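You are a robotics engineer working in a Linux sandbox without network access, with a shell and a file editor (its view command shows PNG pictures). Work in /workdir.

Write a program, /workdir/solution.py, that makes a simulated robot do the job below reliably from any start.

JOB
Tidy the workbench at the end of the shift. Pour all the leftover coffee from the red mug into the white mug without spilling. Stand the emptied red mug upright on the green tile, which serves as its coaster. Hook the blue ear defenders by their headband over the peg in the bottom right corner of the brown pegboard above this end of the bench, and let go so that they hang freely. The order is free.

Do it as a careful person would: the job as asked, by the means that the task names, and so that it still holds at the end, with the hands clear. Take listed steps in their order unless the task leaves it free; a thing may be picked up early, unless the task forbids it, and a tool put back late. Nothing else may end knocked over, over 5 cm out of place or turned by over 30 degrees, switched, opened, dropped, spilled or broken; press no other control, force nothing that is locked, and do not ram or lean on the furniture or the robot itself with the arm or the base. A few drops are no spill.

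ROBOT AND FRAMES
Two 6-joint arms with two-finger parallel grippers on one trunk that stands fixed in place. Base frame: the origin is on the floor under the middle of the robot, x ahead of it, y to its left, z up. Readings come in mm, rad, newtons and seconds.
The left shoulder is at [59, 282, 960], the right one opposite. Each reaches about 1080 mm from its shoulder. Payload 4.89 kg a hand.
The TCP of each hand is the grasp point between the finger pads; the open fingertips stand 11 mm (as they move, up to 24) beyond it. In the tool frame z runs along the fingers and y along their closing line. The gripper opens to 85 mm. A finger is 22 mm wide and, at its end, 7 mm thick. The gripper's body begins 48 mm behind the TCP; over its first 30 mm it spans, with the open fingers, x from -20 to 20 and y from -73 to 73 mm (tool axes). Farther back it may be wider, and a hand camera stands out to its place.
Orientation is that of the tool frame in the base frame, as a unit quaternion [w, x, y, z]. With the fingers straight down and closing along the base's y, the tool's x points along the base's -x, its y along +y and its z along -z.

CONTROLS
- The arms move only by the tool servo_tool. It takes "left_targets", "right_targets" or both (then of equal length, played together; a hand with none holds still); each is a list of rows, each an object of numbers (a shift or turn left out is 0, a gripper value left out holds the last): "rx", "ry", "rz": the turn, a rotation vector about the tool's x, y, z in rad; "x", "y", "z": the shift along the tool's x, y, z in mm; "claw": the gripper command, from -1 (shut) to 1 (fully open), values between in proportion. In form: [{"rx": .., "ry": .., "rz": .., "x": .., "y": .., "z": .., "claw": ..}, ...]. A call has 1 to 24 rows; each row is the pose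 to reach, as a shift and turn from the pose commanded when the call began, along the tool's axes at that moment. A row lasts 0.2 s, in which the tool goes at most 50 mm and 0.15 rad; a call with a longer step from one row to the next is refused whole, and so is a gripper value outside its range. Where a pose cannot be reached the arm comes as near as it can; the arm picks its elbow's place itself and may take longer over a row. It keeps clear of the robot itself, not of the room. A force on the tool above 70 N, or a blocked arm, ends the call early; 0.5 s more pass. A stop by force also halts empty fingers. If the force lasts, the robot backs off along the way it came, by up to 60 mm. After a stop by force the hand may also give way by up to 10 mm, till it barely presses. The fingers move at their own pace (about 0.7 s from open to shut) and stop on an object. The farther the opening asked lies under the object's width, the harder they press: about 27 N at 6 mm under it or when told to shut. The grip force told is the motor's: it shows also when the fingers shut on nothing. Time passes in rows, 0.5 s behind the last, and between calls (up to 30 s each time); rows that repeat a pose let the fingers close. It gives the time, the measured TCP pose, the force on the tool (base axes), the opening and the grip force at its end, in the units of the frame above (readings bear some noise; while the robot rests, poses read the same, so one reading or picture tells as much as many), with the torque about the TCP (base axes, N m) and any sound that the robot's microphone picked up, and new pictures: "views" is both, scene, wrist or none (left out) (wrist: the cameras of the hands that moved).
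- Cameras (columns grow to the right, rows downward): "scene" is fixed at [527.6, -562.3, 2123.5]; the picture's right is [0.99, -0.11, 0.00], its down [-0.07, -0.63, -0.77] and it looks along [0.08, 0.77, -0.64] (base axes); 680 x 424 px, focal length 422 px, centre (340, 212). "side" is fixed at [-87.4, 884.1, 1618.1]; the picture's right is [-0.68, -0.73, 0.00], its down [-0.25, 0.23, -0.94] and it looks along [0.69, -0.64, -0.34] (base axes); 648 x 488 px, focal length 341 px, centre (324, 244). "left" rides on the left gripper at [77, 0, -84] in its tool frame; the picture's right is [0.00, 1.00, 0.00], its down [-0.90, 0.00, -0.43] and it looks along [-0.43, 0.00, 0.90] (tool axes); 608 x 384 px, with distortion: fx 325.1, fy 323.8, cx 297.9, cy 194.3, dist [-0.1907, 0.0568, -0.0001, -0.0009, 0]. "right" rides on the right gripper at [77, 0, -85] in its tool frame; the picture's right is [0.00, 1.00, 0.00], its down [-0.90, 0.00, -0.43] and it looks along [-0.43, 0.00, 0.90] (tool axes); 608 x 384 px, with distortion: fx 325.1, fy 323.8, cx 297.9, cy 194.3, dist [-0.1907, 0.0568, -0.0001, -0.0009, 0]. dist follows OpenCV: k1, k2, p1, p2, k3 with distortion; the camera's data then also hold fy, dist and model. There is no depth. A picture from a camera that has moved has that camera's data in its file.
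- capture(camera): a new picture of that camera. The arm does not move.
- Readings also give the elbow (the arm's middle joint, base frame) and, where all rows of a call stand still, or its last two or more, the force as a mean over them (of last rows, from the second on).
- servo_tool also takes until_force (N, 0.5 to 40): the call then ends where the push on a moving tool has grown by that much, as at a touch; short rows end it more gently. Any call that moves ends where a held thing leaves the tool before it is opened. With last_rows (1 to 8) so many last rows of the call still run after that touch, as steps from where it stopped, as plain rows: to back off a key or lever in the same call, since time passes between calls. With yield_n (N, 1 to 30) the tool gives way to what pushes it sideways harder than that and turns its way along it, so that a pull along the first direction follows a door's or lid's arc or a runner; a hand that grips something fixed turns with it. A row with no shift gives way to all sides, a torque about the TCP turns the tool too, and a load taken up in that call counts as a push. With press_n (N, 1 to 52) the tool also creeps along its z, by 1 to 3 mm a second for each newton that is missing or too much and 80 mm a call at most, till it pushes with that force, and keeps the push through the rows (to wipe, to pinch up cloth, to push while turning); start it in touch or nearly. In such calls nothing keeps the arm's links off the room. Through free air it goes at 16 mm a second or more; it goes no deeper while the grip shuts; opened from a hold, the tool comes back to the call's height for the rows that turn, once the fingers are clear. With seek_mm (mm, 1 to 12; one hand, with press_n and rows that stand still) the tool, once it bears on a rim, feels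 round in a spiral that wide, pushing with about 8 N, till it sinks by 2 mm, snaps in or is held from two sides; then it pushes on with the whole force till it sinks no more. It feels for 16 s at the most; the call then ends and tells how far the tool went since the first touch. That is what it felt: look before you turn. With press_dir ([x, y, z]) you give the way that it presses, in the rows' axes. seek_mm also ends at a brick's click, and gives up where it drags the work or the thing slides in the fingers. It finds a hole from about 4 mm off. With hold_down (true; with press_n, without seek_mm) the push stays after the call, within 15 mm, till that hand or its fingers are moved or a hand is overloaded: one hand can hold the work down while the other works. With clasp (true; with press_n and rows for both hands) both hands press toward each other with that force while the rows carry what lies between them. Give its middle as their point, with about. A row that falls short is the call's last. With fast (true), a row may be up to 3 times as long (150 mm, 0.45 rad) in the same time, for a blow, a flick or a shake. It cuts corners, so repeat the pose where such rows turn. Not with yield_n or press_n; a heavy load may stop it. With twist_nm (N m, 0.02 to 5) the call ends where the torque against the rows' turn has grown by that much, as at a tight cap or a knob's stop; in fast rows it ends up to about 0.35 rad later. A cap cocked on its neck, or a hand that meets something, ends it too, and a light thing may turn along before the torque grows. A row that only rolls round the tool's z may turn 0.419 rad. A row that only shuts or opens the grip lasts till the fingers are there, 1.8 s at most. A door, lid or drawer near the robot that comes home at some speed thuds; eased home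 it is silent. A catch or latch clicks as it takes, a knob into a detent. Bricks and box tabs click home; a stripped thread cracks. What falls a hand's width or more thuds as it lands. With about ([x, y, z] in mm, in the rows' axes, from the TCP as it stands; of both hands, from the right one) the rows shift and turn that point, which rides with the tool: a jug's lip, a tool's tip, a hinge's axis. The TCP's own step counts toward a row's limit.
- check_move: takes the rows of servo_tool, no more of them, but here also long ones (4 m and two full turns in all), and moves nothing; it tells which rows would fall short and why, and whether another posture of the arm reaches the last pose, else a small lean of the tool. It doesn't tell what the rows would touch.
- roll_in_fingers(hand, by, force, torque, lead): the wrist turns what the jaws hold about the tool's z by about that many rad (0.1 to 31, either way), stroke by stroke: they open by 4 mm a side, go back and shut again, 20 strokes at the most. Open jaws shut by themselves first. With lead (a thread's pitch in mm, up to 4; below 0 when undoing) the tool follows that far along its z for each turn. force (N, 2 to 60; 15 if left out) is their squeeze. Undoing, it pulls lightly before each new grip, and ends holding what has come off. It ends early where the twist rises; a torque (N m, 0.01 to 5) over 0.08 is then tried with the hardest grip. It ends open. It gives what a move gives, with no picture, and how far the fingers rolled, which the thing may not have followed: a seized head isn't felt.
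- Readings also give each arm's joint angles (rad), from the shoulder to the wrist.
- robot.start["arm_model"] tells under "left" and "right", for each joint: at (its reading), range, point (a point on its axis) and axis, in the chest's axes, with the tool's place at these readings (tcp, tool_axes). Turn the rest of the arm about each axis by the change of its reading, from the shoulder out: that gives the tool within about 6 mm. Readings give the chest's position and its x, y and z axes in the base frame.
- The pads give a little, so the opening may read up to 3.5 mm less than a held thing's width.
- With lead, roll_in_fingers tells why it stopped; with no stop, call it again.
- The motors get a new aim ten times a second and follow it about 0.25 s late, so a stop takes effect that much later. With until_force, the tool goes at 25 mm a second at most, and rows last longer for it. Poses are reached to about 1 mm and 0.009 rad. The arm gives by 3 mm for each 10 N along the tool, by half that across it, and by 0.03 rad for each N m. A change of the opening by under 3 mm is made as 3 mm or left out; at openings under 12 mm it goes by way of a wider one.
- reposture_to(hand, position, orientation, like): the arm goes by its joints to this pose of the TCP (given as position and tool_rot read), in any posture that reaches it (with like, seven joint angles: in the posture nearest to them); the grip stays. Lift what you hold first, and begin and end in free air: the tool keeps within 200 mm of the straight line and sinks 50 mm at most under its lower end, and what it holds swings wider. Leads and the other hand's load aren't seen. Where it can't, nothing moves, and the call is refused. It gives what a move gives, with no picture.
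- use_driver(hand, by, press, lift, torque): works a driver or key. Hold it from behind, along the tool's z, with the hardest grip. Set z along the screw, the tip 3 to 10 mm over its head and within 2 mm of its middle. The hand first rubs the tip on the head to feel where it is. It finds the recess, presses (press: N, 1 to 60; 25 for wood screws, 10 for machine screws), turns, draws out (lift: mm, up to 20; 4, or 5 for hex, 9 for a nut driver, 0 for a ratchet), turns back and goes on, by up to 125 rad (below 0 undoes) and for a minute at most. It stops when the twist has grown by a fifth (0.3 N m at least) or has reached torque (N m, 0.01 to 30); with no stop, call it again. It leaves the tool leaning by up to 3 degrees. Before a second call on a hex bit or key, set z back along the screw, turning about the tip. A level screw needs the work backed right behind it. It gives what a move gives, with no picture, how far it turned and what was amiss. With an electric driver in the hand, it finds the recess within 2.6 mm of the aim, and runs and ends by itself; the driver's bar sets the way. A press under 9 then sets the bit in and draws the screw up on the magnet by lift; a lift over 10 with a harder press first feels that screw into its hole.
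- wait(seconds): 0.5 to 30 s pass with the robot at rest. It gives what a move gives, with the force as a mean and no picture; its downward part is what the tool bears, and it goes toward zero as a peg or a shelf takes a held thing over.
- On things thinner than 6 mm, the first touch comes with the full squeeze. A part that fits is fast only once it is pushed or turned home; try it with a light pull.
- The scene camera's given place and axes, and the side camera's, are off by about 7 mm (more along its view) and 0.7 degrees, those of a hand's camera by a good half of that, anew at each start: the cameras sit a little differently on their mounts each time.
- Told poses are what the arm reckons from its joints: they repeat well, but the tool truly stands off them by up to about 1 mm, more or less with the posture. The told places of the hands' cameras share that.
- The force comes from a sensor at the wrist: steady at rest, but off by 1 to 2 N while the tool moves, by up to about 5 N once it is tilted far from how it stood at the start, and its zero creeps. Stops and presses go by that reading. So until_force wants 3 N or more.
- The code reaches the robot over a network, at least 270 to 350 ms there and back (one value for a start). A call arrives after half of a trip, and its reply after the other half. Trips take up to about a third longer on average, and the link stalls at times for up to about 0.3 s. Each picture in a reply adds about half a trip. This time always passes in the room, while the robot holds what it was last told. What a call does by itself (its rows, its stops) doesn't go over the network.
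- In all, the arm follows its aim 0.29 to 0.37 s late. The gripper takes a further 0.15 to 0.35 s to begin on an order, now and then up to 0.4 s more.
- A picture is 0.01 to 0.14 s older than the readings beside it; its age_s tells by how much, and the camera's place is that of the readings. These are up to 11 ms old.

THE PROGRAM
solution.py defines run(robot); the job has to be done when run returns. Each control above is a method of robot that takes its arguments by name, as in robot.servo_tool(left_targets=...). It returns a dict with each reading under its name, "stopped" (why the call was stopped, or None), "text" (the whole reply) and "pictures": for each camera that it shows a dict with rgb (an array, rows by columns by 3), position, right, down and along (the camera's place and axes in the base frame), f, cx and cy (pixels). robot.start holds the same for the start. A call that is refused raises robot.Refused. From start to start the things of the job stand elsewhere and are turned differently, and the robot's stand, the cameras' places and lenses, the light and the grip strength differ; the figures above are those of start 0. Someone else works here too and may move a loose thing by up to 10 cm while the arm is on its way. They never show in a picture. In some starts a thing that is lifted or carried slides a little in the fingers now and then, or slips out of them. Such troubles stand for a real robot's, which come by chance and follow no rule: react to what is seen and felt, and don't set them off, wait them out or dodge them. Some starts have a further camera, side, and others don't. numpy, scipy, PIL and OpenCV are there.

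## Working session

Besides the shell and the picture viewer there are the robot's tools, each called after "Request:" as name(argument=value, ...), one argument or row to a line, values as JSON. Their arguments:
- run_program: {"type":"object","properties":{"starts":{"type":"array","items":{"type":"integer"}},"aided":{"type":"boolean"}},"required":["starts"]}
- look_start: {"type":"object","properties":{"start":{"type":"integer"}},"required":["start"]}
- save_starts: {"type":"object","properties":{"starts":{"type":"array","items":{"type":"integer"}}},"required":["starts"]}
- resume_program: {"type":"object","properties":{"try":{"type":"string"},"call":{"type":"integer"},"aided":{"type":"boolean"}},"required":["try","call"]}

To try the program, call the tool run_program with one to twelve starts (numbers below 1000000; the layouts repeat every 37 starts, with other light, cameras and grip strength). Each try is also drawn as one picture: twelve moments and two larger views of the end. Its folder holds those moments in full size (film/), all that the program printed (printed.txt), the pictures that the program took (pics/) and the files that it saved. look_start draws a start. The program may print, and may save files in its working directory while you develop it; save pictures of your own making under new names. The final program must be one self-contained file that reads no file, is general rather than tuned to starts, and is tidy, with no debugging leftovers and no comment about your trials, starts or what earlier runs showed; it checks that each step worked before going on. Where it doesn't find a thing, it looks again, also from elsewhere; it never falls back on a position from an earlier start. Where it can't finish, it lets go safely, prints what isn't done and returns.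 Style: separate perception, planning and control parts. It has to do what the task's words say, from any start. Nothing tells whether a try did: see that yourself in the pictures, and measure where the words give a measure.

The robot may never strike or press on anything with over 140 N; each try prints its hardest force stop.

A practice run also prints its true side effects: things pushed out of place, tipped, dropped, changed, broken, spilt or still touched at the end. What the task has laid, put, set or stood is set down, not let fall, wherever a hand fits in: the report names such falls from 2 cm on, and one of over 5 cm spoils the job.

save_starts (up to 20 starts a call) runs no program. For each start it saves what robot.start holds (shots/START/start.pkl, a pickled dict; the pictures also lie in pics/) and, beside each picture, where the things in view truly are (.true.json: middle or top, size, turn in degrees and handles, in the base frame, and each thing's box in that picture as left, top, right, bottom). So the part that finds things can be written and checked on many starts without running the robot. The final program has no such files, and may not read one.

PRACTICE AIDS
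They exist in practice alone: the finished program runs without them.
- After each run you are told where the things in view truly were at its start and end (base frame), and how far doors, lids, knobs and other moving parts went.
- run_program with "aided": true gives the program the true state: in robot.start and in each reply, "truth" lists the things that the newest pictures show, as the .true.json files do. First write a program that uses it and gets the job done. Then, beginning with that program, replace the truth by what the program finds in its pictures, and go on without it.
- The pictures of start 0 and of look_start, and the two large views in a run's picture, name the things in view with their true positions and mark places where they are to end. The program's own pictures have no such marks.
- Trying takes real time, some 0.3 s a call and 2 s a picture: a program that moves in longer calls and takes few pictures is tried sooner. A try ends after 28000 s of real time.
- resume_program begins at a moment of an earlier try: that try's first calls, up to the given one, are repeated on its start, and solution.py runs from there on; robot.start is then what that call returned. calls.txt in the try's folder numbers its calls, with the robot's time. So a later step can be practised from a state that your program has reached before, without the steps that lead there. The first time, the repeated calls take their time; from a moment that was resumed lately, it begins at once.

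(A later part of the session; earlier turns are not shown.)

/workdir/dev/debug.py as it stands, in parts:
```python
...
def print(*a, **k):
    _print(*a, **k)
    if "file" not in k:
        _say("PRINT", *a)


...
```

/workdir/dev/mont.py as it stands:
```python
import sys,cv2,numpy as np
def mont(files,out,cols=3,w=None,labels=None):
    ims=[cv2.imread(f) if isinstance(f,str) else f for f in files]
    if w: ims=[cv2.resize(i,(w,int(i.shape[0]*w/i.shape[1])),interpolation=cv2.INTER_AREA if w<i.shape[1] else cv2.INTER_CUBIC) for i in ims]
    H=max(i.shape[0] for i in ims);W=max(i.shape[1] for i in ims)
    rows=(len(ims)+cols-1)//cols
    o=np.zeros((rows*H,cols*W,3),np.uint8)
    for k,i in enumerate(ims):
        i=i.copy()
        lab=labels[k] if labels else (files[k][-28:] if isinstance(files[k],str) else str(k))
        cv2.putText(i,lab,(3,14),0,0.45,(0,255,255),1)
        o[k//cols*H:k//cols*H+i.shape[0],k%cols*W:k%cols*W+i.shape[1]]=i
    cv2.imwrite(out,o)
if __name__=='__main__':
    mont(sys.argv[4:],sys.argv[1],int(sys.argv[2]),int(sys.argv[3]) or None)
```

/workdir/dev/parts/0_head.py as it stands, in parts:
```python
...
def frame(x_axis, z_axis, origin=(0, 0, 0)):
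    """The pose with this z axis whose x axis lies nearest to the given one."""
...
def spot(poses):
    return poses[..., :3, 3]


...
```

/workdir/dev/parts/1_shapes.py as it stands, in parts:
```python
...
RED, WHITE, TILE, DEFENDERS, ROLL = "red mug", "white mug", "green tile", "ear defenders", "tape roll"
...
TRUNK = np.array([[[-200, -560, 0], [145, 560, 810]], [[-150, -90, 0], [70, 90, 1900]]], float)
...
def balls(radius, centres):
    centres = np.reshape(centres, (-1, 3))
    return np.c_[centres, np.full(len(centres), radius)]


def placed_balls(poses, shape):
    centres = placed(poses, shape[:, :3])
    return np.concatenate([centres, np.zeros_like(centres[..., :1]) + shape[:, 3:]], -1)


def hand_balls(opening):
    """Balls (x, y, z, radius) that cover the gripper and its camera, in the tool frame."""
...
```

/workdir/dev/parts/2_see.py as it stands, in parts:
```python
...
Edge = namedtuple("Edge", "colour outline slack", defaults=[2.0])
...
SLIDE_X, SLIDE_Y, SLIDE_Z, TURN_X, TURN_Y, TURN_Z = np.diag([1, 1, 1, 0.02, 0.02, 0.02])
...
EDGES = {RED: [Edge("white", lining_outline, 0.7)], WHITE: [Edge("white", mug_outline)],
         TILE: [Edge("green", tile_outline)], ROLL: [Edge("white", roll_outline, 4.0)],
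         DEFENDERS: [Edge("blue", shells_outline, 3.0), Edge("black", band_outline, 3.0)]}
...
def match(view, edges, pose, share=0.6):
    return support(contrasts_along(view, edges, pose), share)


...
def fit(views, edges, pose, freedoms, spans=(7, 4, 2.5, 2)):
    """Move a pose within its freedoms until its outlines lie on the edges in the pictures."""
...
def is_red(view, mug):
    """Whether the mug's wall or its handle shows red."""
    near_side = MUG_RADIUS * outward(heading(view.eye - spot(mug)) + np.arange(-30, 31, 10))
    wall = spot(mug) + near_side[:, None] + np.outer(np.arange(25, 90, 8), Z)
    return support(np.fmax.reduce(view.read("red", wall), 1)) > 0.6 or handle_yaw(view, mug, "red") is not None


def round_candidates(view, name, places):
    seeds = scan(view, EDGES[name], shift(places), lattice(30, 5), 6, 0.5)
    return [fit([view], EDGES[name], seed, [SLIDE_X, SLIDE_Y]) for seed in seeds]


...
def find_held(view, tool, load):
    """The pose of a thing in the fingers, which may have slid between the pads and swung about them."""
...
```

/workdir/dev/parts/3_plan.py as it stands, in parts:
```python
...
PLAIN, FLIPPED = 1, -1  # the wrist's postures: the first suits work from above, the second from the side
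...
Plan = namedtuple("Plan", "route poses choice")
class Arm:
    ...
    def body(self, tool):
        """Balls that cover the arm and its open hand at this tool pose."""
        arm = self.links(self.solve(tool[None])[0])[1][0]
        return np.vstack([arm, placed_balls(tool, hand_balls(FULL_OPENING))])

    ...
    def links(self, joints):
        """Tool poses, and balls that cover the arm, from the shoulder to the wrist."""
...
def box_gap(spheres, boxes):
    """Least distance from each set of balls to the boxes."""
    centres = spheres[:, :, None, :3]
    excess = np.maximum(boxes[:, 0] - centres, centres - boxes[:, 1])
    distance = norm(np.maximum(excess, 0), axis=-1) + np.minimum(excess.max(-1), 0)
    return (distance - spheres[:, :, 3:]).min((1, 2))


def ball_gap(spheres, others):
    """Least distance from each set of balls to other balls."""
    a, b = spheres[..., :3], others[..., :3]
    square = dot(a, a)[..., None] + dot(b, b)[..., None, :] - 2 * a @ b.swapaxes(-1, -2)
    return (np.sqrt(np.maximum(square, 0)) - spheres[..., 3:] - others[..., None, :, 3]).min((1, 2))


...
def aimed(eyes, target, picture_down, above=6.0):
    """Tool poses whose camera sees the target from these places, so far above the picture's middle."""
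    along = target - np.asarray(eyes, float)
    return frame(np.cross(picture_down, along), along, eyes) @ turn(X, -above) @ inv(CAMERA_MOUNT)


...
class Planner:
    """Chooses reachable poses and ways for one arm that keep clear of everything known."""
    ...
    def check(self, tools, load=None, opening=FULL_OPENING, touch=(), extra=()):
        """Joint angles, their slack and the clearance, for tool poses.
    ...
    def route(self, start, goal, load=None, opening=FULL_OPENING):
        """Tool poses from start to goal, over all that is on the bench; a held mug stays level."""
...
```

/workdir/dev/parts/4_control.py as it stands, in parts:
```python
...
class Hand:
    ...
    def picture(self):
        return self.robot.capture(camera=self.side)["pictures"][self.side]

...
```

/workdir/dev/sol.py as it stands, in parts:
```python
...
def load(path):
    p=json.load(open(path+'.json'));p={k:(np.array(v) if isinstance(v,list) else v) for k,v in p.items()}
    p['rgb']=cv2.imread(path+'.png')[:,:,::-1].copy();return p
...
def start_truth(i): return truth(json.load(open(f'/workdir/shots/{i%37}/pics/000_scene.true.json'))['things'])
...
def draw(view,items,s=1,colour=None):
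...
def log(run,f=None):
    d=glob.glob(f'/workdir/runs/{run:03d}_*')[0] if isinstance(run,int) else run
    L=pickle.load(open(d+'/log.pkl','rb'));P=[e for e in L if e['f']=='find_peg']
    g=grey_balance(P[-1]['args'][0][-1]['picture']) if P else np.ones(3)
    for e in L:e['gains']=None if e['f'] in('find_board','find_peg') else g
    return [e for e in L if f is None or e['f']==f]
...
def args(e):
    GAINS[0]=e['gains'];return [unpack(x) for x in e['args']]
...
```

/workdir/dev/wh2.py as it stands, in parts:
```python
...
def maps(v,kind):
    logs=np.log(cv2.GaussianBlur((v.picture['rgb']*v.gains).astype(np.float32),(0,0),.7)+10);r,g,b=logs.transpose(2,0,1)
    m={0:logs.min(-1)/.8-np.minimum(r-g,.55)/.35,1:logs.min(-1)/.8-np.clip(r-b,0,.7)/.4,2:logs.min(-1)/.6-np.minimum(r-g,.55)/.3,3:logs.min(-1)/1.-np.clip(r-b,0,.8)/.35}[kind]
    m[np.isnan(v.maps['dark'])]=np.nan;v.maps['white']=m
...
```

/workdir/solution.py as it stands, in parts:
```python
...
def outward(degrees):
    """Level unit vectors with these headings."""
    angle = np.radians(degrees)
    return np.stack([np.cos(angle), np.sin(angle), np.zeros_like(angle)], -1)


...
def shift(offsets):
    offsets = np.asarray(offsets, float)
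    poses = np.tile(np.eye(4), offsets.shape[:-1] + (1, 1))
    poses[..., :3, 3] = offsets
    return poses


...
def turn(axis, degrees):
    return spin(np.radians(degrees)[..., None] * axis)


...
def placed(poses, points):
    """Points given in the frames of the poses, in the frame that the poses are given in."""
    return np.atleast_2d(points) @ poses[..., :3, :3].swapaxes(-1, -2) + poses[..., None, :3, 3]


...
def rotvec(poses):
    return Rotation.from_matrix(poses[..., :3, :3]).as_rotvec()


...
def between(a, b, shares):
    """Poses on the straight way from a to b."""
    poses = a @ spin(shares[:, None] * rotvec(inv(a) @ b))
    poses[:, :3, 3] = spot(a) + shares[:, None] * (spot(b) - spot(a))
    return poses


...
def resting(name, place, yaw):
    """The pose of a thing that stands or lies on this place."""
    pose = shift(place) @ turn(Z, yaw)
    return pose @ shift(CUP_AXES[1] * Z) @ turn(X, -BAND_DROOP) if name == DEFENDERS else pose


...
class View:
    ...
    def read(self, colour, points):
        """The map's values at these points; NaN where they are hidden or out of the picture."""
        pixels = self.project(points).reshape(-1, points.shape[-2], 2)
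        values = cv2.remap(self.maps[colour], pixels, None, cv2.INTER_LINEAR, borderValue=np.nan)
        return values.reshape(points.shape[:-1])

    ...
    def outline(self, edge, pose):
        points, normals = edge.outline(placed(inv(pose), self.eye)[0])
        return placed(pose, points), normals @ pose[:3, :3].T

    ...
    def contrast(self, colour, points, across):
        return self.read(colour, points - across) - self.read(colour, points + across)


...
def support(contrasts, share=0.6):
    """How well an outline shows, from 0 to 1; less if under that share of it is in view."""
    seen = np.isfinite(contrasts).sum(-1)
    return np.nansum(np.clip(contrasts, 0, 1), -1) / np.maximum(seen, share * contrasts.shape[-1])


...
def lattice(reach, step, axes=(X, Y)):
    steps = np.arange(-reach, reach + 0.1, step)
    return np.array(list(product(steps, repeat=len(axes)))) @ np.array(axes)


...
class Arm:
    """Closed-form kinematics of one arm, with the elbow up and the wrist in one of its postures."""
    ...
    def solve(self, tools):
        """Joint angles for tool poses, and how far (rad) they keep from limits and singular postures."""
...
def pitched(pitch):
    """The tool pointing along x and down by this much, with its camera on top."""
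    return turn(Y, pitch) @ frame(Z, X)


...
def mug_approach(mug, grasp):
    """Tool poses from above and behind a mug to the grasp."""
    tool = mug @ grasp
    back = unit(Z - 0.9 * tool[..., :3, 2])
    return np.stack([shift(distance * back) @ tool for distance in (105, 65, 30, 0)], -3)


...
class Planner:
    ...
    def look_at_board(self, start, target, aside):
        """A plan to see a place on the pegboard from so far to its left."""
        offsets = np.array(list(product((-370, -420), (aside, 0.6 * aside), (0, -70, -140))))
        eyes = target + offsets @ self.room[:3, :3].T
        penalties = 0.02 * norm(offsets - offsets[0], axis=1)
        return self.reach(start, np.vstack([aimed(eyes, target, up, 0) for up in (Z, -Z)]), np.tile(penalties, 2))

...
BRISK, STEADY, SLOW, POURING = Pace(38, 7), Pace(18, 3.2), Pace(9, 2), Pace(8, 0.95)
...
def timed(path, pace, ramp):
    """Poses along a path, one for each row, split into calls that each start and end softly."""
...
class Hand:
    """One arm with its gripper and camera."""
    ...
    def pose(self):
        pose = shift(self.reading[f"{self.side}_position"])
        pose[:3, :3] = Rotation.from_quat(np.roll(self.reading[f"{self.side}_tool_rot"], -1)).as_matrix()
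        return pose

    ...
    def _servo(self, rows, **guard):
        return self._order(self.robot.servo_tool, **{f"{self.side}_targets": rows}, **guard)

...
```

```bash
cd /workdir/dev; python3 - <<'EOF'
from sol import *
ims=[];lab=[]
for e in log('/workdir/runs/019_start8','find'):
    a=args(e)
    if a[1]==RED and e['n']<40:
        th,_,_=start_truth(8);v=a[0]
        ims.append(draw(v,[(EDGES[RED],th[RED])]));lab.append(str(e['n']))
        c=round_candidates(v,RED,a[2]);print(e['n'],v.gains,match(v,EDGES[RED],fit([v],EDGES[RED],th[RED],[SLIDE_X,SLIDE_Y])),is_red(v,th[RED]),[(spot(p)[:2].round(),round(match(v,EDGES[RED],p),2),is_red(v,p)) for p in c])
for r in('019_start36','019_start3'):
  for e in log('/workdir/runs/'+r,'still_there')[:2]:
    v,n,T=args(e);ims.append(draw(v,[(EDGES[n],T)]));lab.append(r+' '+str(e['n']))
mont(ims,'/tmp/m.png',3,labels=lab)
EOF
cut -c1-200 ../runs/019_start32/trace.txt | sed -n '/go left hang/,/find_hanging/p'
```

```text
32 [0.9 1.  1.1] 0.0 True [(array([652., -49.]), np.float64(0.66), False), (array([ 639., -234.]), np.float64(0.56), False), (array([ 768., -305.]), np.float64(0.5), False), (array([1179., -200.]), np.float64(0.57), False), (array([ 639., -235.]), np.float64(0.55), False), (array([1049., -330.]), np.float64(0.55), False)]
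34 [0.9 1.  1.1] 0.8079533576965332 True [(array([ 642., -235.]), np.float64(0.53), False), (array([ 555., -360.]), np.float64(0.42), False), (array([ 552., -363.]), np.float64(0.4), False), (array([ 582., -405.]), np.float64(0.45), False), (array([ 646., -233.]), np.float64(0.5), False), (array([ 956., -429.]), np.float64(0.45), False)]
36 [0.9 1.  1.1] 0.9814706529889788 True [(array([ 553., -323.]), np.float64(0.51), False), (array([ 554., -323.]), np.float64(0.51), False), (array([ 643., -237.]), np.float64(0.54), False), (array([ 643., -237.]), np.float64(0.54), False), (array([ 516., -414.]), np.float64(0.43), False), (array([ 516., -414.]), np.float64(0.43), False)]
38 [0.9 1.  1.1] 0.0 False [(array([ 588., -360.]), np.float64(0.53), False), (array([ 644., -230.]), np.float64(0.59), False), (array([ 617., -403.]), np.float64(0.53), False), (array([ 644., -230.]), np.float64(0.6), False), (array([1114., -302.]), np.float64(0.42), False), (array([652., -78.]), np.float64(0.46), False)]
[62s #26] go left hang [ 869.5  293.7 1513.8] (12, 0) plan 0.4s
[75s #29] find_held ear defenders 0.84 d [-0.5 -0.2  0. ] rot [-0.1  1.5  0.2] ERR [-4.9  0.   0.9] yaw -0 tilt 82 handle@[ -0.3 137.7 -11.2] 0.3s
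[78s #31] find_held ear defenders 0.82 d [ 0.5 -0.1 -0.2] rot [0.  0.7 0.1] ERR [-4.1  0.   0.6] yaw 0 tilt 84 handle@[ -0.7 139.3 -10.1] 0.3s
[85s #33]    {'until_force': 6} [969.0, 293.1, 1513.8] F [-1.7, -1.2, -5.0] w 51.3 stopped in row 13 (left hand): the force on the tool changed by as much as was asked; the commanded pose now l
[85s #34] find_held ear defenders 0.83 d [-0.6  0.2  0.8] rot [-0.3 -7.8 -0.1] ERR [-6.2 -0.1  0.5] yaw 0 tilt 90 handle@[ -0.6 136.9 -16.7] 0.3s
[90s #36]    {'until_force': 4} [967.0, 293.4, 1491.4] F [0.5, -1.8, -5.5] w 51.3 stopped in row 10 (left hand): the force on the tool changed by as much as was asked; the commanded pose now l
[90s #37] find_held ear defenders 0.82 d [ 1.6 -0.4 -0.4] rot [ 0.5  7.4 -0.2] ERR [ 1.  -0.3 -1.1] yaw -0 tilt 91 handle@[ -1.1 140.    4.5] 0.3s
[90s #38] find_held ear defenders 0.86 d [-1.4  0.2  0.2] rot [-0.2 -1.6 -0.1] ERR [-0.4  0.   0.6] yaw -0 tilt 91 handle@[ -0.7 138.5   0.2] 0.3s
[100s #40]    {'until_force': 6} [863.6, 293.2, 1520.6] F [0.6, -1.4, -5.0] w 51.3 None
[100s #40] PRINT Trying again: the headband did not come to bear on the peg.
[100s #40] go left hang [ 869.1  294.  1513.4] (12, 0) plan 0.3s
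[102s #42] find_held ear defenders 0.83 d [ 1.5 -0.3 -0.2] rot [0.3 1.2 0. ] ERR [ 0.  -0.5 -0.4] yaw -1 tilt 89 handle@[ -1.2 140.3   3.3] 0.3s
[105s #44] find_held ear defenders 0.87 d [-1.3  0.1  0.1] rot [-0.1 -1.7  0. ] ERR [-1.6 -1.   0.7] yaw -0 tilt 90 handle@[ -1.2 138.2  -0.8] 0.3s
[112s #46]    {'until_force': 6} [969.1, 293.4, 1514.7] F [-0.6, -1.1, -5.5] w 51.3 stopped in row 13 (left hand): the force on the tool changed by as much as was asked; the commanded pose now l
[112s #47] find_held ear defenders 0.84 d [ 1.2 -0.   0.2] rot [-0.   1.8 -0.1] ERR [ 1.3  0.  -0.5] yaw -0 tilt 90 handle@[ -0.7 139.9   6.3] 0.3s
[118s #49]    {'until_force': 4} [962.2, 292.5, 1478.8] F [-2.1, -1.2, -5.4] w 51.3 stopped in row 15 (left hand): the force on the tool changed by as much as was asked; the commanded pose now l
[118s #50] find_held ear defenders 0.84 d [-0.4  0.  -0.2] rot [ 0.1 -2.  -0. ] ERR [-0.3  0.2 -0.2] yaw -0 tilt 90 handle@[ -0.8 139.8   1.7] 0.3s
[120s #51]    {} [962.3, 292.5, 1478.8] F [0.2, -0.7, -3.0] w 61.2 None
[124s #53] find_hanging 0.94 apex [-25.4  -2.4   5.9] cups [ -42.2    5.3 -129.8] ERR [-0.8 -0.4 -0.4] yaw -1 tilt 95 handle@[  0.2 139.7   1.3] 0.0s
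```

View /tmp/m.png

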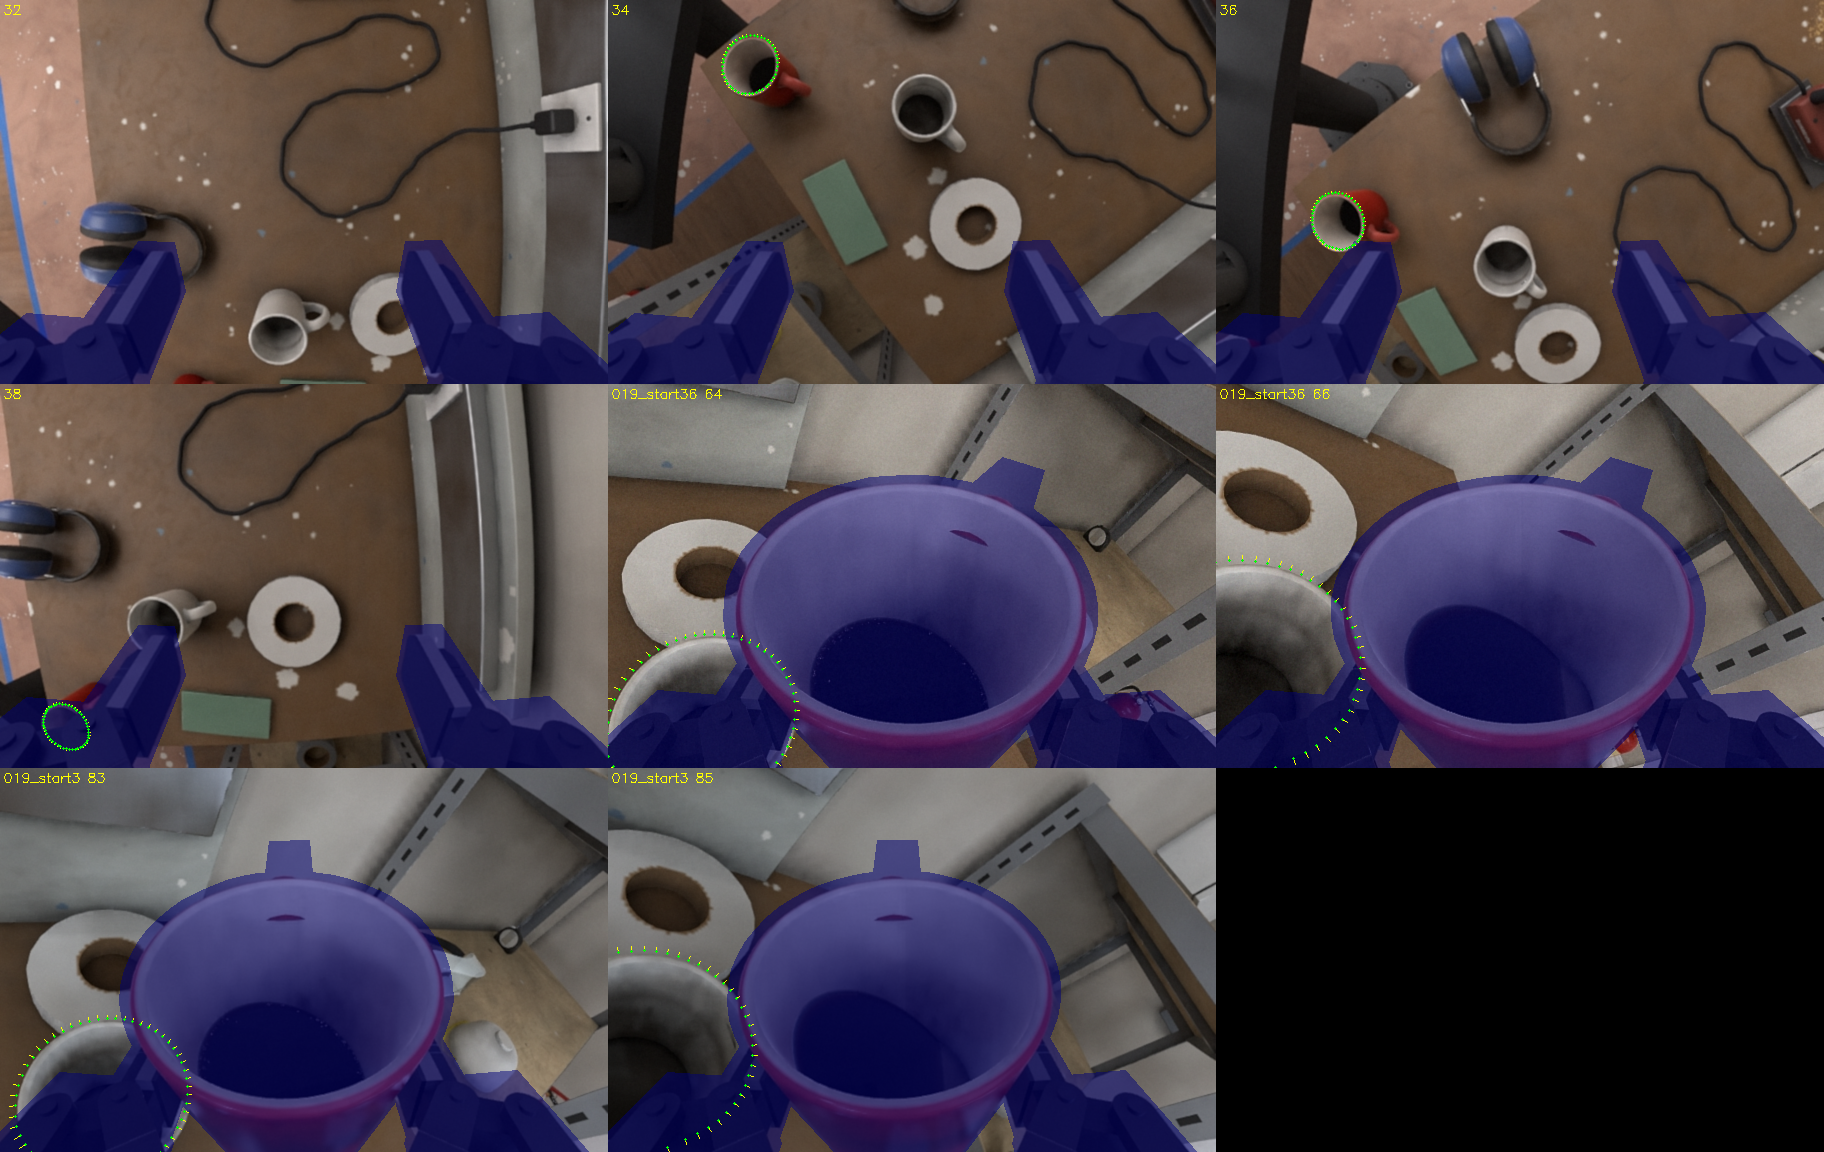

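```bash
cd /workdir/dev; python3 - <<'EOF'
from sol import *
for e in log('/workdir/runs/019_start8','find'):
    a=args(e)
    if a[1]==RED and e['n'] in(34,36):
        th,_,_=start_truth(8);v=a[0];T=fit([v],EDGES[RED],th[RED],[SLIDE_X,SLIDE_Y])
        d=norm(a[2]-spot(T),axis=1);i=d.argmin();print(spot(T),a[2][i],a[2][i]-spot(T))
        p,n=v.outline(EDGES[RED][0],T)
        for w in(2,3,4.5):print(w,support(v.contrast('white',p,w*n),.5))
        offs=lattice(30,5);p,n=v.outline(EDGES[RED][0],shift(a[2][i]));s=support(v.contrast('white',p+offs[:,None],4.5*n),.5);print(s.max(),offs[s.argmax()])
EOF
cat > exp5.py <<'EOF'
np.set_printoptions(precision=2,suppress=True,linewidth=200)
def run(robot):
    side="right"
    r=robot.wait(seconds=0.5);r["pictures"]=robot.capture(camera=side)["pictures"];robot.start.update(r)
    h=Hand(robot,side);print(h.pose,r["right_joint angles"])
    way=mug_approach(resting(RED,[390.1,-257.4,860],-36),turn(Z,35)@shift(48*Z)@pitched(20)@shift(-4*Z))
    steps=inv(h.pose)@between(way[1],way[-1],np.linspace(0,1,8))
    rows=[dict(zip(("x","y","z","rx","ry","rz"),v)) for v in np.c_[spot(steps),rotvec(steps)].tolist()]
    c=robot.check_move(right_targets=rows);print({k:v for k,v in c.items() if k!='pictures'})
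    r=robot.servo_tool(right_targets=rows);print(r["text"])
EOF
cat parts/[0-9]_*.py exp5.py > ../solution.py
```

```text
[ 414.5 -215.7  860. ] [ 413.3 -254.3  860. ] [ -1.2 -38.6  -0. ]
2 0.857208251953125
3 0.8268926938374838
4.5 0.7086690266927084
0.38684431711832684 [ 5. 30.  0.]
[ 412.2 -215.   860. ] [ 413.3 -254.3  860. ] [  1.1 -39.3  -0. ]
2 0.995126768600109
3 0.9867097763788133
4.5 0.8763166155133929
0.4514952500661214 [20. -5.  0.]
```

Request:
resume_program(
  try="019_start19",
  call=129,
  aided=true,
)

```text
start 19: the program ran to its end; ended at 330 s after 4 calls; force stops 0; side effects: none; picture: runs/022_start19/film.png
truly, at the start (base frame, mm): mug middle [371.0, -272.0, 907.0], turned -145.0 degrees; mug middle [757.0, -273.0, 907.0], turned 137.0 degrees; subway tile middle [496.0, -367.0, 864.0], turned -64.0 degrees; ear defenders middle [582.0, -67.0, 901.0], turned -7.0 degrees; bottom right south pegboard hook top [973.0, -504.0, 1602.0], turned -135.0 degrees
truly, at the end (base frame, mm): mug middle [407.0, -266.0, 907.0], turned -20.0 degrees; mug middle [757.0, -273.0, 907.0], turned 137.0 degrees; subway tile middle [496.0, -367.0, 864.0], turned -64.0 degrees; ear defenders middle [965.0, -496.0, 1518.0], turned -135.0 degrees; bottom right south pegboard hook top [973.0, -504.0, 1602.0], turned -135.0 degrees
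[[   0.34   -0.01    0.94  351.4 ]
 [  -0.01   -1.     -0.01 -255.7 ]
 [   0.94   -0.     -0.34  963.5 ]
 [   0.      0.      0.      1.  ]] [0.367, -0.428, 0.0, 2.555, 0.183, -1.929, 0.136]
{'stopped': None, 'text': "right hand would fall short: row 7, 8 (row 7: the arm would meet the robot's body; short by 12.0 mm and 0.0 rad; another posture of the arm reaches the last pose)", 'right hand would fall short': "row 7, 8 (row 7: the arm would meet the robot's body; short by 12.0 mm and 0.0 rad; another posture of the arm reaches the last pose)", 'truth': [{'name': 'mug', 'centre': [407.0, -266.0, 907.0], 'size': [116.0, 78.0, 95.0], 'yaw': -20.0, 'tilt': 0, 'foot_top_z': [860.0, 955.0], 'handles': [[457.0, -284.0, 915.0]]}, {'name': 'mug', 'centre': [757.0, -273.0, 907.0], 'size': [116.0, 78.0, 95.0], 'yaw': 137.0, 'tilt': 0, 'foot_top_z': [860.0, 955.0], 'handles': [[718.0, -236.0, 915.0]]}, {'name': 'subway tile', 'centre': [496.0, -367.0, 864.0], 'size': [150.0, 75.0, 8.0], 'yaw': -64.0, 'tilt': 0, 'foot_top_z': [860.0, 868.0]}, {'name': 'ear defenders', 'centre': [965.0, -496.0, 1518.0], 'size': [126.0, 191.0, 82.0], 'yaw': -135.0, 'tilt': 95, 'foot_top_z': [1419.0, 1618.0], 'handles': [[975.0, -507.0, 1610.0]]}, {'name': 'bottom right south pegboard hook', 'top': [973.0, -504.0, 1602.0], 'size': [6.0, 25.0], 'yaw': -135.0}]}
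time_s: 330.2
left_position: [329.8, 399.2, 1329.5]
left_tool_rot: [0.002, 0.0, 1.0, -0.003]
left_contact_force: [0.3, 0.0, 0.7]
left_moment: [-0.03, 0.05, -0.03]
left_gripper_width: 85.1
left_grip_force: 0.1
left_joint angles: [-0.449, -0.449, 0.0, 1.398, 0.949, 1.564, -0.449]
left_elbow: [-103.0, 334.0, 1343.1]
right_position: [375.5, -257.8, 926.3]
right_tool_rot: [0.007, 0.819, -0.01, 0.573]
right_contact_force: [-1.1, 1.4, 0.9]
right_moment: [0.03, -0.01, -0.22]
right_gripper_width: 85.1
right_grip_force: 0.0
right_joint angles: [0.302, -0.283, 0.0, 2.597, 0.377, -1.876, 0.115]
right_elbow: [-54.9, -448.0, 1367.9]
right hand out of reach, approached as far as the arm can: row 7 (row 7: the arm would meet the robot's body; short by 12.0 mm and 0.0 rad)
right joints allow a turn about the tool's z of: [0.0, -3.142]
chest position: [0.1, 0.1, 959.9]
chest axes: [[1.0, 0.0, 0.0], [0.0, 1.0, 0.0], [0.0, 0.0, 1.0]]
```

```bash
cd /workdir/dev; cat > exp5.py <<'EOF'
import pickle
np.set_printoptions(precision=2,suppress=True,linewidth=200)
def run(robot):
    side="right"
    r=robot.wait(seconds=0.5);r["pictures"]=robot.capture(camera=side)["pictures"];robot.start.update(r)
    robot.start["arm_model"]=MODEL;robot.start["chest position"]=[0,0,960]
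    h=Hand(robot,side);A=Arm(side,robot.start);A.posture=h.posture
    rng=np.random.default_rng(1);out=[];j0=A.solve(h.pose[None])[0][0]
    while len(out)<260:
        R=rng.uniform(280,420);a=rng.uniform(-50,60);hd=a+rng.uniform(-75,75)
        T=shift(A.base*[1,1,0]+R*outward(a)+rng.uniform(905,1060)*Z)@turn(Z,hd)@pitched(rng.choice([20,30]))
        j,s=A.solve(T[None])
        if s[0]<0.02:continue
        mid=shift([0,0,120])@T;mid[:3,3]+=110*outward(a)
        way=np.vstack([between(h.pose,mid,np.linspace(0,1,5))[1:],between(mid,T,np.linspace(0,1,21))[1:]])
        js,s=A.solve(way)
        if s.min()<0.02:continue
        steps=inv(h.pose)@way
        rows=[dict(zip(("x","y","z","rx","ry","rz"),v)) for v in np.c_[spot(steps),rotvec(steps)].tolist()]
        c=robot.check_move(right_targets=rows);out.append((way,c['text']))
    pickle.dump(out,open("chk.pkl","wb"))
    for o in out[:8]:print(o[1])
    print(c.keys())
EOF
python3 - <<'EOF'
import pickle,glob
s=pickle.load(open('/workdir/shots/19/start.pkl','rb'))
import json
m=json.loads(json.dumps(s['arm_model'],default=lambda x:x.tolist()))
src=''.join(open(f).read() for f in sorted(glob.glob('/workdir/dev/parts/[0-9]_*.py')))
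open('/workdir/solution.py','w').write(src+f'\nMODEL={m!r}\n'+open('/workdir/dev/exp5.py').read())
EOF
```

```text
(no output)
```

Request:
resume_program(
  try="019_start19",
  call=127,
)

```text
start 19: the program ran to its end; ended at 405 s after 262 calls; force stops 0; side effects: none; picture: runs/023_start19/film.png
truly, at the start (base frame, mm): mug middle [371.0, -272.0, 907.0], turned -145.0 degrees; mug middle [757.0, -273.0, 907.0], turned 137.0 degrees; subway tile middle [496.0, -367.0, 864.0], turned -64.0 degrees; ear defenders middle [582.0, -67.0, 901.0], turned -7.0 degrees; bottom right south pegboard hook top [973.0, -504.0, 1602.0], turned -135.0 degrees
truly, at the end (base frame, mm): mug middle [403.0, -268.0, 907.0], turned -31.0 degrees; mug middle [757.0, -273.0, 907.0], turned 137.0 degrees; subway tile middle [496.0, -367.0, 864.0], turned -64.0 degrees; ear defenders middle [965.0, -496.0, 1518.0], turned -135.0 degrees; bottom right south pegboard hook top [973.0, -504.0, 1602.0], turned -135.0 degrees
every row is in reach
every row is in reach
every row is in reach
every row is in reach
every row is in reach
every row is in reach
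every row is in reach
every row is in reach
dict_keys(['stopped', 'text', 'every row is in reach', 'pictures'])
```

```bash
cd /workdir/dev; cat > chk2.py <<'EOF'
from sol import *
import re,collections
out=pickle.load(open('/workdir/runs/023_start19/chk.pkl','rb'))
s=pickle.load(open('/workdir/shots/19/start.pkl','rb'));A=Arm('right',s);A.posture=FLIPPED;P=Planner(A,{})
print(A.base,s['arm_model']['right']['point'],s['arm_model']['right']['range'])
print(collections.Counter(re.sub(r'[\d.]+(, )?','',t) for w,t in out))
good=[];bad=[]
for w,t in out:
    m=re.search(r'\(row (\d+): (.*?);',t)
    if not m:good+=list(w[4:])
    else:
        k=int(m.group(1))-1;good+=list(w[4:k]);bad.append((w[k],m.group(2)))
good=np.array(good);B=np.array([b for b,_ in bad])
def feats(T):
    j,sl,g=P.check(T);arm=A.links(j)[1];hand=placed_balls(T,hand_balls(85))
    wr=np.concatenate([arm[:,12:],hand],1)
    col=balls(0,A.base+np.outer(np.linspace(-150,0,6),Z))
    return j,g,ball_gap(wr,col),ball_gap(arm[:,14:],arm[:,:5]),ball_gap(hand,arm[:,:12]),box_gap(wr,TRUNK[:1]),box_gap(wr,TRUNK[1:])
fg=feats(good);fb=feats(B)
print('good min',[round(float(x.min())) for x in fg[1:]])
for i in range(len(B)):print(np.round(fb[0][i],2).tolist(),[round(float(x[i])) for x in fb[1:]],bad[i][1])
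EOF
python3 chk2.py
```

```text
[  60.1 -419.9  959.9] [[60.0, -420.0, 0.0], [25.8, -286.3, 0.0], [25.8, -286.3, 0.0], [-58.3, -443.0, 407.6], [307.8, -349.4, 511.9], [276.4, -226.4, 511.9], [373.4, -201.6, 412.1]] [[-2.96706, 2.96706], [-1.65806, 1.95477], [0.0, 0.0], [0.03491, 2.86234], [-1.15192, 4.76475], [-2.96706, 2.96706], [-3.05433, 3.05433]]
Counter({'every row is in reach': 240, "right hand would fall short: row  (row : the arm would meet the robot's body; short by  mm and  rad; no clear posture reaches the last pose from here; it does with the tool turned by [-] rad about the base axes)": 11, "right hand would fall short: row  (row : the arm would meet the robot's body; short by  mm and  rad; no clear posture reaches the last pose from here; it does with the tool turned by [--] rad about the base axes)": 4, "right hand would fall short: row  (row : the arm would meet the robot's body; short by  mm and  rad; no clear posture reaches the last pose from here; it does with the tool turned by [---] rad about the base axes)": 3, "right hand would fall short: row  (row : the arm would meet the robot's body; short by  mm and  rad; no clear posture reaches the last pose from here; it does with the tool turned by [] rad about the base axes)": 2})
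good min [-102, 122, 4, -47, 91, -87]
[-0.14, 0.23, 2.0, -0.7, -2.78, 1.35] [-29, 267, 143, -29, 269, 334] the arm would meet the robot's body
[0.78, 0.41, 2.05, -0.45, -2.78, 1.32] [-16, 265, 145, -16, 167, 59] the arm would meet the robot's body
[0.18, -0.23, 2.63, 0.37, -0.89, -0.3] [2, 119, 2, 101, 114, 134] the arm would meet the robot's body
[-0.3, -0.24, 2.62, 0.42, -1.13, -0.17] [7, 125, 7, 117, 149, 227] the arm would meet the robot's body
[1.18, 0.28, 1.86, -0.84, -2.79, 1.4] [-83, 311, 166, -33, 225, -68] the arm would meet the robot's body
[-0.07, 0.19, 2.12, -0.62, -2.78, 1.34] [-24, 228, 122, -24, 236, 284] the arm would meet the robot's body
[-0.19, 0.32, 1.78, -0.86, -2.79, 1.38] [-35, 337, 173, -35, 331, 407] the arm would meet the robot's body
[0.38, 0.2, 2.0, -0.75, -2.79, 1.36] [-30, 264, 141, -30, 286, 174] the arm would meet the robot's body
[-0.58, 0.34, 1.72, -0.92, -2.79, 1.4] [-36, 352, 176, -36, 321, 520] the arm would meet the robot's body
[-0.19, 0.37, 1.91, -0.65, -2.78, 1.34] [-26, 302, 165, -26, 270, 387] the arm would meet the robot's body
[-0.44, 0.25, 1.86, -0.86, -2.79, 1.38] [-35, 311, 165, -35, 301, 443] the arm would meet the robot's body
[-0.38, -0.37, 2.61, 0.3, -1.88, 0.12] [3, 131, 3, 75, 170, 224] the arm would meet the robot's body
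[0.21, 0.3, 2.08, -0.54, -2.78, 1.32] [-20, 247, 134, -20, 238, 224] the arm would meet the robot's body
[-0.23, -0.36, 2.6, 0.33, -1.48, -0.03] [5, 128, 5, 110, 165, 204] the arm would meet the robot's body
[0.07, -0.34, 2.61, 0.28, -2.15, 0.24] [1, 132, 1, 35, 153, 145] the arm would meet the robot's body
[-0.07, 0.41, 1.82, -0.7, -2.78, 1.35] [-28, 330, 178, -28, 305, 379] the arm would meet the robot's body
[0.68, 0.42, 1.92, -0.57, -2.78, 1.33] [-22, 303, 165, -22, 209, 119] the arm would meet the robot's body
[0.3, 0.47, 1.64, -0.86, -2.79, 1.39] [-34, 381, 188, -34, 366, 306] the arm would meet the robot's body
[1.11, 0.47, 1.68, -0.81, -2.79, 1.38] [-32, 370, 186, -32, 210, -9] the arm would meet the robot's body
[0.41, 0.31, 2.22, -0.35, -2.78, 1.29] [-11, 206, 106, -11, 177, 135] the arm would meet the robot's body
```

```bash
cd /workdir/dev; cat > exp5.py <<'EOF'
np.set_printoptions(precision=2,suppress=True,linewidth=200)
def run(robot):
    side="right"
    r=robot.wait(seconds=0.5);r["pictures"]=robot.capture(camera=side)["pictures"];robot.start.update(r)
    robot.start["arm_model"]=MODEL;robot.start["chest position"]=[0,0,960]
    h=Hand(robot,side);A=Arm(side,robot.start);P=Planner(A,{})
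    board=shift([950.9,-526.8,1296.1])@turn(Z,-47);P.room=shift(-board[2,3]*Z)@board
    p=P.look_at_board(h.pose,placed(board,[0,100,220])[0],130)
    j,s,g=P.check(p.route);print(np.c_[j,s,g][::12])
    for poses in timed(p.route,BRISK,4):
        steps=inv(h.pose)@poses
        rows=[dict(zip(("x","y","z","rx","ry","rz"),v)) for v in np.c_[spot(steps),rotvec(steps)].tolist()]
        print(robot.check_move(right_targets=rows)['text'])
        h._servo(rows);print(h.reading["text"])
EOF
cat > mk2.py <<'EOF'
import pickle,glob,json,sys
s=pickle.load(open('/workdir/shots/19/start.pkl','rb'))
m=json.loads(json.dumps(s['arm_model'],default=lambda x:x.tolist()))
src=''.join(open(f).read() for f in sorted(glob.glob('/workdir/dev/parts/[0-9]_*.py')))
open('/workdir/solution.py','w').write(src+f'\nMODEL={m!r}\n'+open(sys.argv[1]).read())
EOF
python3 mk2.py exp5.py
```

```text
(no output)
```

Request:
resume_program(
  try="019_start8",
  call=13,
)

```text
start 8: the program crashed; ended at 29 s after 2 calls; force stops 0; side effects: none; picture: runs/024_start8/film.png
truly, at the start (base frame, mm): mug middle [431.0, -217.0, 907.0], turned -13.0 degrees; mug middle [659.0, -241.0, 907.0], turned -33.0 degrees; subway tile middle [554.0, -396.0, 864.0], turned -54.0 degrees; ear defenders middle [598.0, 2.0, 901.0], turned -148.0 degrees; bottom right south pegboard hook top [973.0, -433.0, 1602.0], turned -135.0 degrees; edge banding roll middle [754.0, -378.0, 871.0], turned -135.0 degrees
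truly, at the end (base frame, mm): mug middle [431.0, -217.0, 907.0], turned -13.0 degrees; mug middle [659.0, -241.0, 907.0], turned -33.0 degrees; subway tile middle [554.0, -396.0, 864.0], turned -54.0 degrees; ear defenders middle [598.0, 2.0, 901.0], turned -148.0 degrees; bottom right south pegboard hook top [973.0, -433.0, 1602.0], turned -135.0 degrees; paint brush middle [1110.0, -319.0, 1700.0], turned 135.0 degrees
Traceback (most recent call last):
  File "solution.py", line 1658, in run
    p=P.look_at_board(h.pose,placed(board,[0,100,220])[0],130)
  File "solution.py", line 981, in look_at_board
    return self.reach(start, np.vstack([aimed(eyes, target, up, 0) for up in (Z, -Z)]), np.tile(penalties, 2))
           ~~~~~~~~~~^^^^^^^^^^^^^^^^^^^^^^^^^^^^^^^^^^^^^^^^^^^^^^^^^^^^^^^^^^^^^^^^^^^^^^^^^^^^^^^^^^^^^^^^^
  File "solution.py", line 969, in reach
    return self._best("a viewpoint", start, tools[:, None], costs, tools, **conditions)
           ~~~~~~~~~~^^^^^^^^^^^^^^^^^^^^^^^^^^^^^^^^^^^^^^^^^^^^^^^^^^^^^^^^^^^^^^^^^^
  File "solution.py", line 962, in _best
    raise NoWay(f"there is no clear way to {what}")
<run_path>.NoWay: there is no clear way to a viewpoint
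```

```bash
cd /workdir/dev; python3 - <<'EOF'
from sol import *
np.set_printoptions(precision=2)
L=log('/workdir/runs/019_start8','find_board');board=L[1]['result']
s=pickle.load(open('/workdir/shots/8/start.pkl','rb'));A=Arm('right',s);P=Planner(A,{});P.room=shift(-board[2,3]*Z)@board
O=Arm('left',s);P.other_arm=O.body(shift([330,400,1330])@frame(-X,-Z))
t=placed(board,[0,100,220])[0]
cur=P.look_at_board(aimed([[360,-320,1480]],np.array([360,-320,1480])+outward(-35),Z,0)[0],t,-130).poses[0];print(spot(cur))
p=P.look_at_board(cur,t,130);print(spot(p.poses[0]))
j,sl,g=P.check(p.route);print(np.c_[j,sl,g][::12])
np.save('/tmp/route.npy',p.route)
open('exp5b.py','w').write('ROUTE=np.array(%r)\n'%p.route[::4].tolist()+open('exp5.py').read().replace('p=P.look_at_board(h.pose,placed(board,[0,100,220])[0],130)','p=Plan(ROUTE,0,0)').replace('[::12]','[::6]'))
EOF
python3 mk2.py exp5b.py
```

```text
[ 774.59 -326.53 1548.94]Traceback (most recent call last):
  File "<stdin>", line 8, in <module>
  File "/workdir/dev/parts/3_plan.py", line 298, in look_at_board
    return self.reach(start, np.vstack([aimed(eyes, target, up, 0) for up in (Z, -Z)]), np.tile(penalties, 2))
           ~~~~~~~~~~^^^^^^^^^^^^^^^^^^^^^^^^^^^^^^^^^^^^^^^^^^^^^^^^^^^^^^^^^^^^^^^^^^^^^^^^^^^^^^^^^^^^^^^^^
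  File "/workdir/dev/parts/3_plan.py", line 286, in reach
    return self._best("a viewpoint", start, tools[:, None], costs, tools, **conditions)
           ~~~~~~~~~~^^^^^^^^^^^^^^^^^^^^^^^^^^^^^^^^^^^^^^^^^^^^^^^^^^^^^^^^^^^^^^^^^^
  File "/workdir/dev/parts/3_plan.py", line 279, in _best
    raise NoWay(f"there is no clear way to {what}")
sol.NoWay: there is no clear way to a viewpoint
Traceback (most recent call last):
  File "/workdir/dev/mk2.py", line 5, in <module>
    open('/workdir/solution.py','w').write(src+f'\nMODEL={m!r}\n'+open(sys.argv[1]).read())
                                                                  ~~~~^^^^^^^^^^^^^
FileNotFoundError: [Errno 2] No such file or directory: 'exp5b.py'
```

Request:
resume_program(
  try="019_start8",
  call=13,
)

```text
start 8: the program crashed; ended at 27 s after 0 calls; force stops 0; side effects: none; picture: runs/025_start8/film.png
truly, at the start (base frame, mm): mug middle [431.0, -217.0, 907.0], turned -13.0 degrees; mug middle [659.0, -241.0, 907.0], turned -33.0 degrees; subway tile middle [554.0, -396.0, 864.0], turned -54.0 degrees; ear defenders middle [598.0, 2.0, 901.0], turned -148.0 degrees; bottom right south pegboard hook top [973.0, -433.0, 1602.0], turned -135.0 degrees; edge banding roll middle [754.0, -378.0, 871.0], turned -135.0 degrees
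truly, at the end (base frame, mm): mug middle [431.0, -217.0, 907.0], turned -13.0 degrees; mug middle [659.0, -241.0, 907.0], turned -33.0 degrees; subway tile middle [554.0, -396.0, 864.0], turned -54.0 degrees; ear defenders middle [598.0, 2.0, 901.0], turned -148.0 degrees; bottom right south pegboard hook top [973.0, -433.0, 1602.0], turned -135.0 degrees; paint brush middle [1110.0, -319.0, 1700.0], turned 135.0 degrees
Traceback (most recent call last):
KeyError: 'run'
```

```bash
cd /workdir/dev; python3 - <<'EOF' && python3 mk2.py exp5b.py
from sol import *
np.set_printoptions(precision=2)
L=log('/workdir/runs/019_start8','find_board');board=L[1]['result']
s=pickle.load(open('/workdir/shots/8/start.pkl','rb'));A=Arm('right',s);P=Planner(A,{});P.room=shift(-board[2,3]*Z)@board
O=Arm('left',s);P.other_arm=O.body(shift([330,400,1330])@frame(-X,-Z))
t=placed(board,[0,100,220])[0]
cur=P.look_at_board(aimed([[360,-320,1480]],np.array([360,-320,1480])+outward(-35),Z,0)[0],t,-130).poses[0];print(spot(cur))
p=P.look_at_board(cur,t,0);print(spot(p.poses[0]))
j,sl,g=P.check(p.route);print(np.c_[j,sl,g][::12])
open('exp5b.py','w').write('ROUTE=np.array(%r)\n'%p.route[::4].tolist()+open('exp5.py').read().replace('p=P.look_at_board(h.pose,placed(board,[0,100,220])[0],130)','p=Plan(ROUTE,0,0)').replace('[::12]','[::6]'))
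EOF
```

```text
[ 774.59 -326.53 1548.94]
[ 809.06 -225.71 1496.49]
[[ 0.12  0.39  0.6   2.04  2.11  0.29  0.4  62.18]
 [ 0.16  0.34  0.7   2.07  2.19  0.33  0.5  56.16]
 [ 0.2   0.3   0.77  2.08  2.27  0.38  0.49 50.11]
 [ 0.24  0.3   0.81  2.09  2.34  0.43  0.44 44.26]
 [ 0.27  0.32  0.81  2.09  2.42  0.47  0.38 38.85]
 [ 0.3   0.37  0.77  2.08  2.49  0.51  0.33 34.03]
 [ 0.33  0.45  0.67  2.05  2.55  0.55  0.28 29.81]
 [ 0.34  0.58  0.51  2.01  2.61  0.58  0.23 26.1 ]
 [ 0.36  0.77  0.21  1.9   2.67  0.6   0.01 22.77]]
```

Request:
resume_program(
  try="019_start8",
  call=13,
)

```text
start 8: the program ran to its end; ended at 32 s after 4 calls; force stops 0; side effects: none; picture: runs/026_start8/film.png
truly, at the start (base frame, mm): mug middle [431.0, -217.0, 907.0], turned -13.0 degrees; mug middle [659.0, -241.0, 907.0], turned -33.0 degrees; subway tile middle [554.0, -396.0, 864.0], turned -54.0 degrees; ear defenders middle [598.0, 2.0, 901.0], turned -148.0 degrees; bottom right south pegboard hook top [973.0, -433.0, 1602.0], turned -135.0 degrees; edge banding roll middle [754.0, -378.0, 871.0], turned -135.0 degrees
truly, at the end (base frame, mm): mug middle [431.0, -217.0, 907.0], turned -13.0 degrees; mug middle [659.0, -241.0, 907.0], turned -33.0 degrees; subway tile middle [554.0, -396.0, 864.0], turned -54.0 degrees; ear defenders middle [598.0, 2.0, 901.0], turned -148.0 degrees; bottom right south pegboard hook top [973.0, -433.0, 1602.0], turned -135.0 degrees; paint brush middle [1110.0, -319.0, 1700.0], turned 135.0 degrees
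[[ 0.12  0.39  0.6   2.04  2.11  0.29  0.4  62.19]
 [ 0.2   0.3   0.77  2.08  2.26  0.38  0.49 50.12]
 [ 0.27  0.32  0.81  2.09  2.42  0.47  0.38 38.86]
 [ 0.33  0.45  0.67  2.05  2.55  0.55  0.28 29.82]
 [ 0.36  0.77  0.21  1.9   2.67  0.6   0.01 22.78]]
right hand would fall short: row 6, 7, 8, 9 (row 6: the arm would meet the robot's body; short by 5.0 mm and 0.0 rad; no clear posture reaches the last pose from here; it does with the tool turned by [-0.105, -0.157, 0.175] rad about the base axes)
time_s: 31.6
left_position: [330.9, 400.9, 1329.8]
left_tool_rot: [0.001, 0.003, 1.0, 0.002]
left_contact_force: [-0.1, -0.6, 0.0]
left_moment: [0.07, -0.01, -0.03]
left_gripper_width: 85.2
left_grip_force: 0.0
left_joint angles: [-0.442, -0.445, 0.0, 1.395, 0.953, 1.574, -0.449]
left_elbow: [-103.0, 334.9, 1344.1]
right_position: [765.5, -249.2, 1506.0]
right_tool_rot: [0.54, 0.301, 0.754, -0.222]
right_contact_force: [1.0, -3.0, 1.6]
right_moment: [0.34, 0.12, 0.2]
right_gripper_width: 85.2
right_grip_force: 0.2
right_joint angles: [0.335, 0.51, 0.0, 0.607, 2.046, 2.581, 0.555]
right_elbow: [252.9, -345.0, 1330.8]
right hand out of reach, approached as far as the arm can: row 6 (row 6: the arm would meet the robot's body; short by 5.0 mm and 0.0 rad)
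right joints allow a turn about the tool's z of: [0.0, -2.269]
chest position: [-0.1, -0.0, 960.0]
chest axes: [[1.0, 0.0001, 0.0], [-0.0001, 1.0, 0.0], [0.0, 0.0, 1.0]]
```

```bash
cd /workdir/dev; cat > fh.py <<'EOF'
from sol import *
def extra(v):
    logs=np.log(cv2.GaussianBlur((v.picture['rgb']*v.gains).astype(np.float32),(0,0),0.7)+10);r,g,b=logs.transpose(2,0,1)
    v.maps['pale']=-np.clip(r-g,0,.6)/.25
    v.maps['pale2']=-np.clip(r-g,0,.6)/.25+logs.min(-1)/2.5
    v.maps['pale3']=-np.clip(r-g-0.5*np.maximum(g-b,0),0,.6)/.22
res={}
for d in sys.argv[1:]:
  for e in log(d,'find_held'):
    v,tool,load=args(e)
    if load.name!=RED:continue
    extra(v);o=[]
    for c in('white','pale','pale2','pale3'):
        EDGES[RED]=[Edge(c,lining_outline,0.7)];r=find_held(v,tool,load)
        if r is None:res.setdefault(c,[]).append((0,99,99));continue
        t=min([t for t in e['truth'] if t['name']=='mug'],key=lambda t:norm(t['centre']-placed(r,[18.5,0,47.5])[0]))
        res.setdefault(c,[]).append((match(v,EDGES[RED],r),norm(t['centre']-placed(r,[18.5,0,47.5])[0]),abs(np.degrees(np.arccos(min(1,r[2,2])))-t['tilt'])))
for c,r in res.items():
    r=np.array(r);ok=r[:,0]>0;print(c,len(r),'none',(~ok).sum(),'score pct',np.percentile(r[ok,0],[0,5,25,50]).round(2).tolist(),'err',np.percentile(r[ok,1],[50,90,100]),'tilt',np.percentile(r[ok,2],[50,90,100]))
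EOF
OMP_NUM_THREADS=1 python3 fh.py ../runs/018_* ../runs/019_* & OMP_NUM_THREADS=1 python3 fh.py ../runs/011_*; wait
```

```text
white 102 none 0 score pct [0.69, 0.89, 0.97, 1.0] err [ 2.7  9.7 45. ] tilt [ 1.5 13.6 67.6]
pale 102 none 0 score pct [0.77, 0.86, 0.92, 0.97] err [ 2.4  5.1 45. ] tilt [ 1.4  8.7 67.3]
pale2 102 none 0 score pct [0.8, 0.87, 0.95, 0.98] err [ 2.5  5.1 44.9] tilt [ 1.6  8.7 67.4]
pale3 102 none 0 score pct [0.74, 0.88, 0.93, 0.98] err [ 2.4  4.9 45.1] tilt [ 1.3  8.7 67.3]
white 149 none 6 score pct [0.62, 0.66, 0.87, 0.94] err [1.8 2.5 4.1] tilt [0.2 0.6 1.9]
pale 149 none 25 score pct [0.62, 0.65, 0.7, 0.75] err [1.8 2.5 4.1] tilt [0.3 0.7 1.9]
pale2 149 none 17 score pct [0.62, 0.68, 0.76, 0.83] err [1.8 2.5 4.1] tilt [0.2 0.6 1.9]
pale3 149 none 21 score pct [0.62, 0.65, 0.7, 0.73] err [1.7 2.3 4.1] tilt [0.3 0.8 1.9]
```

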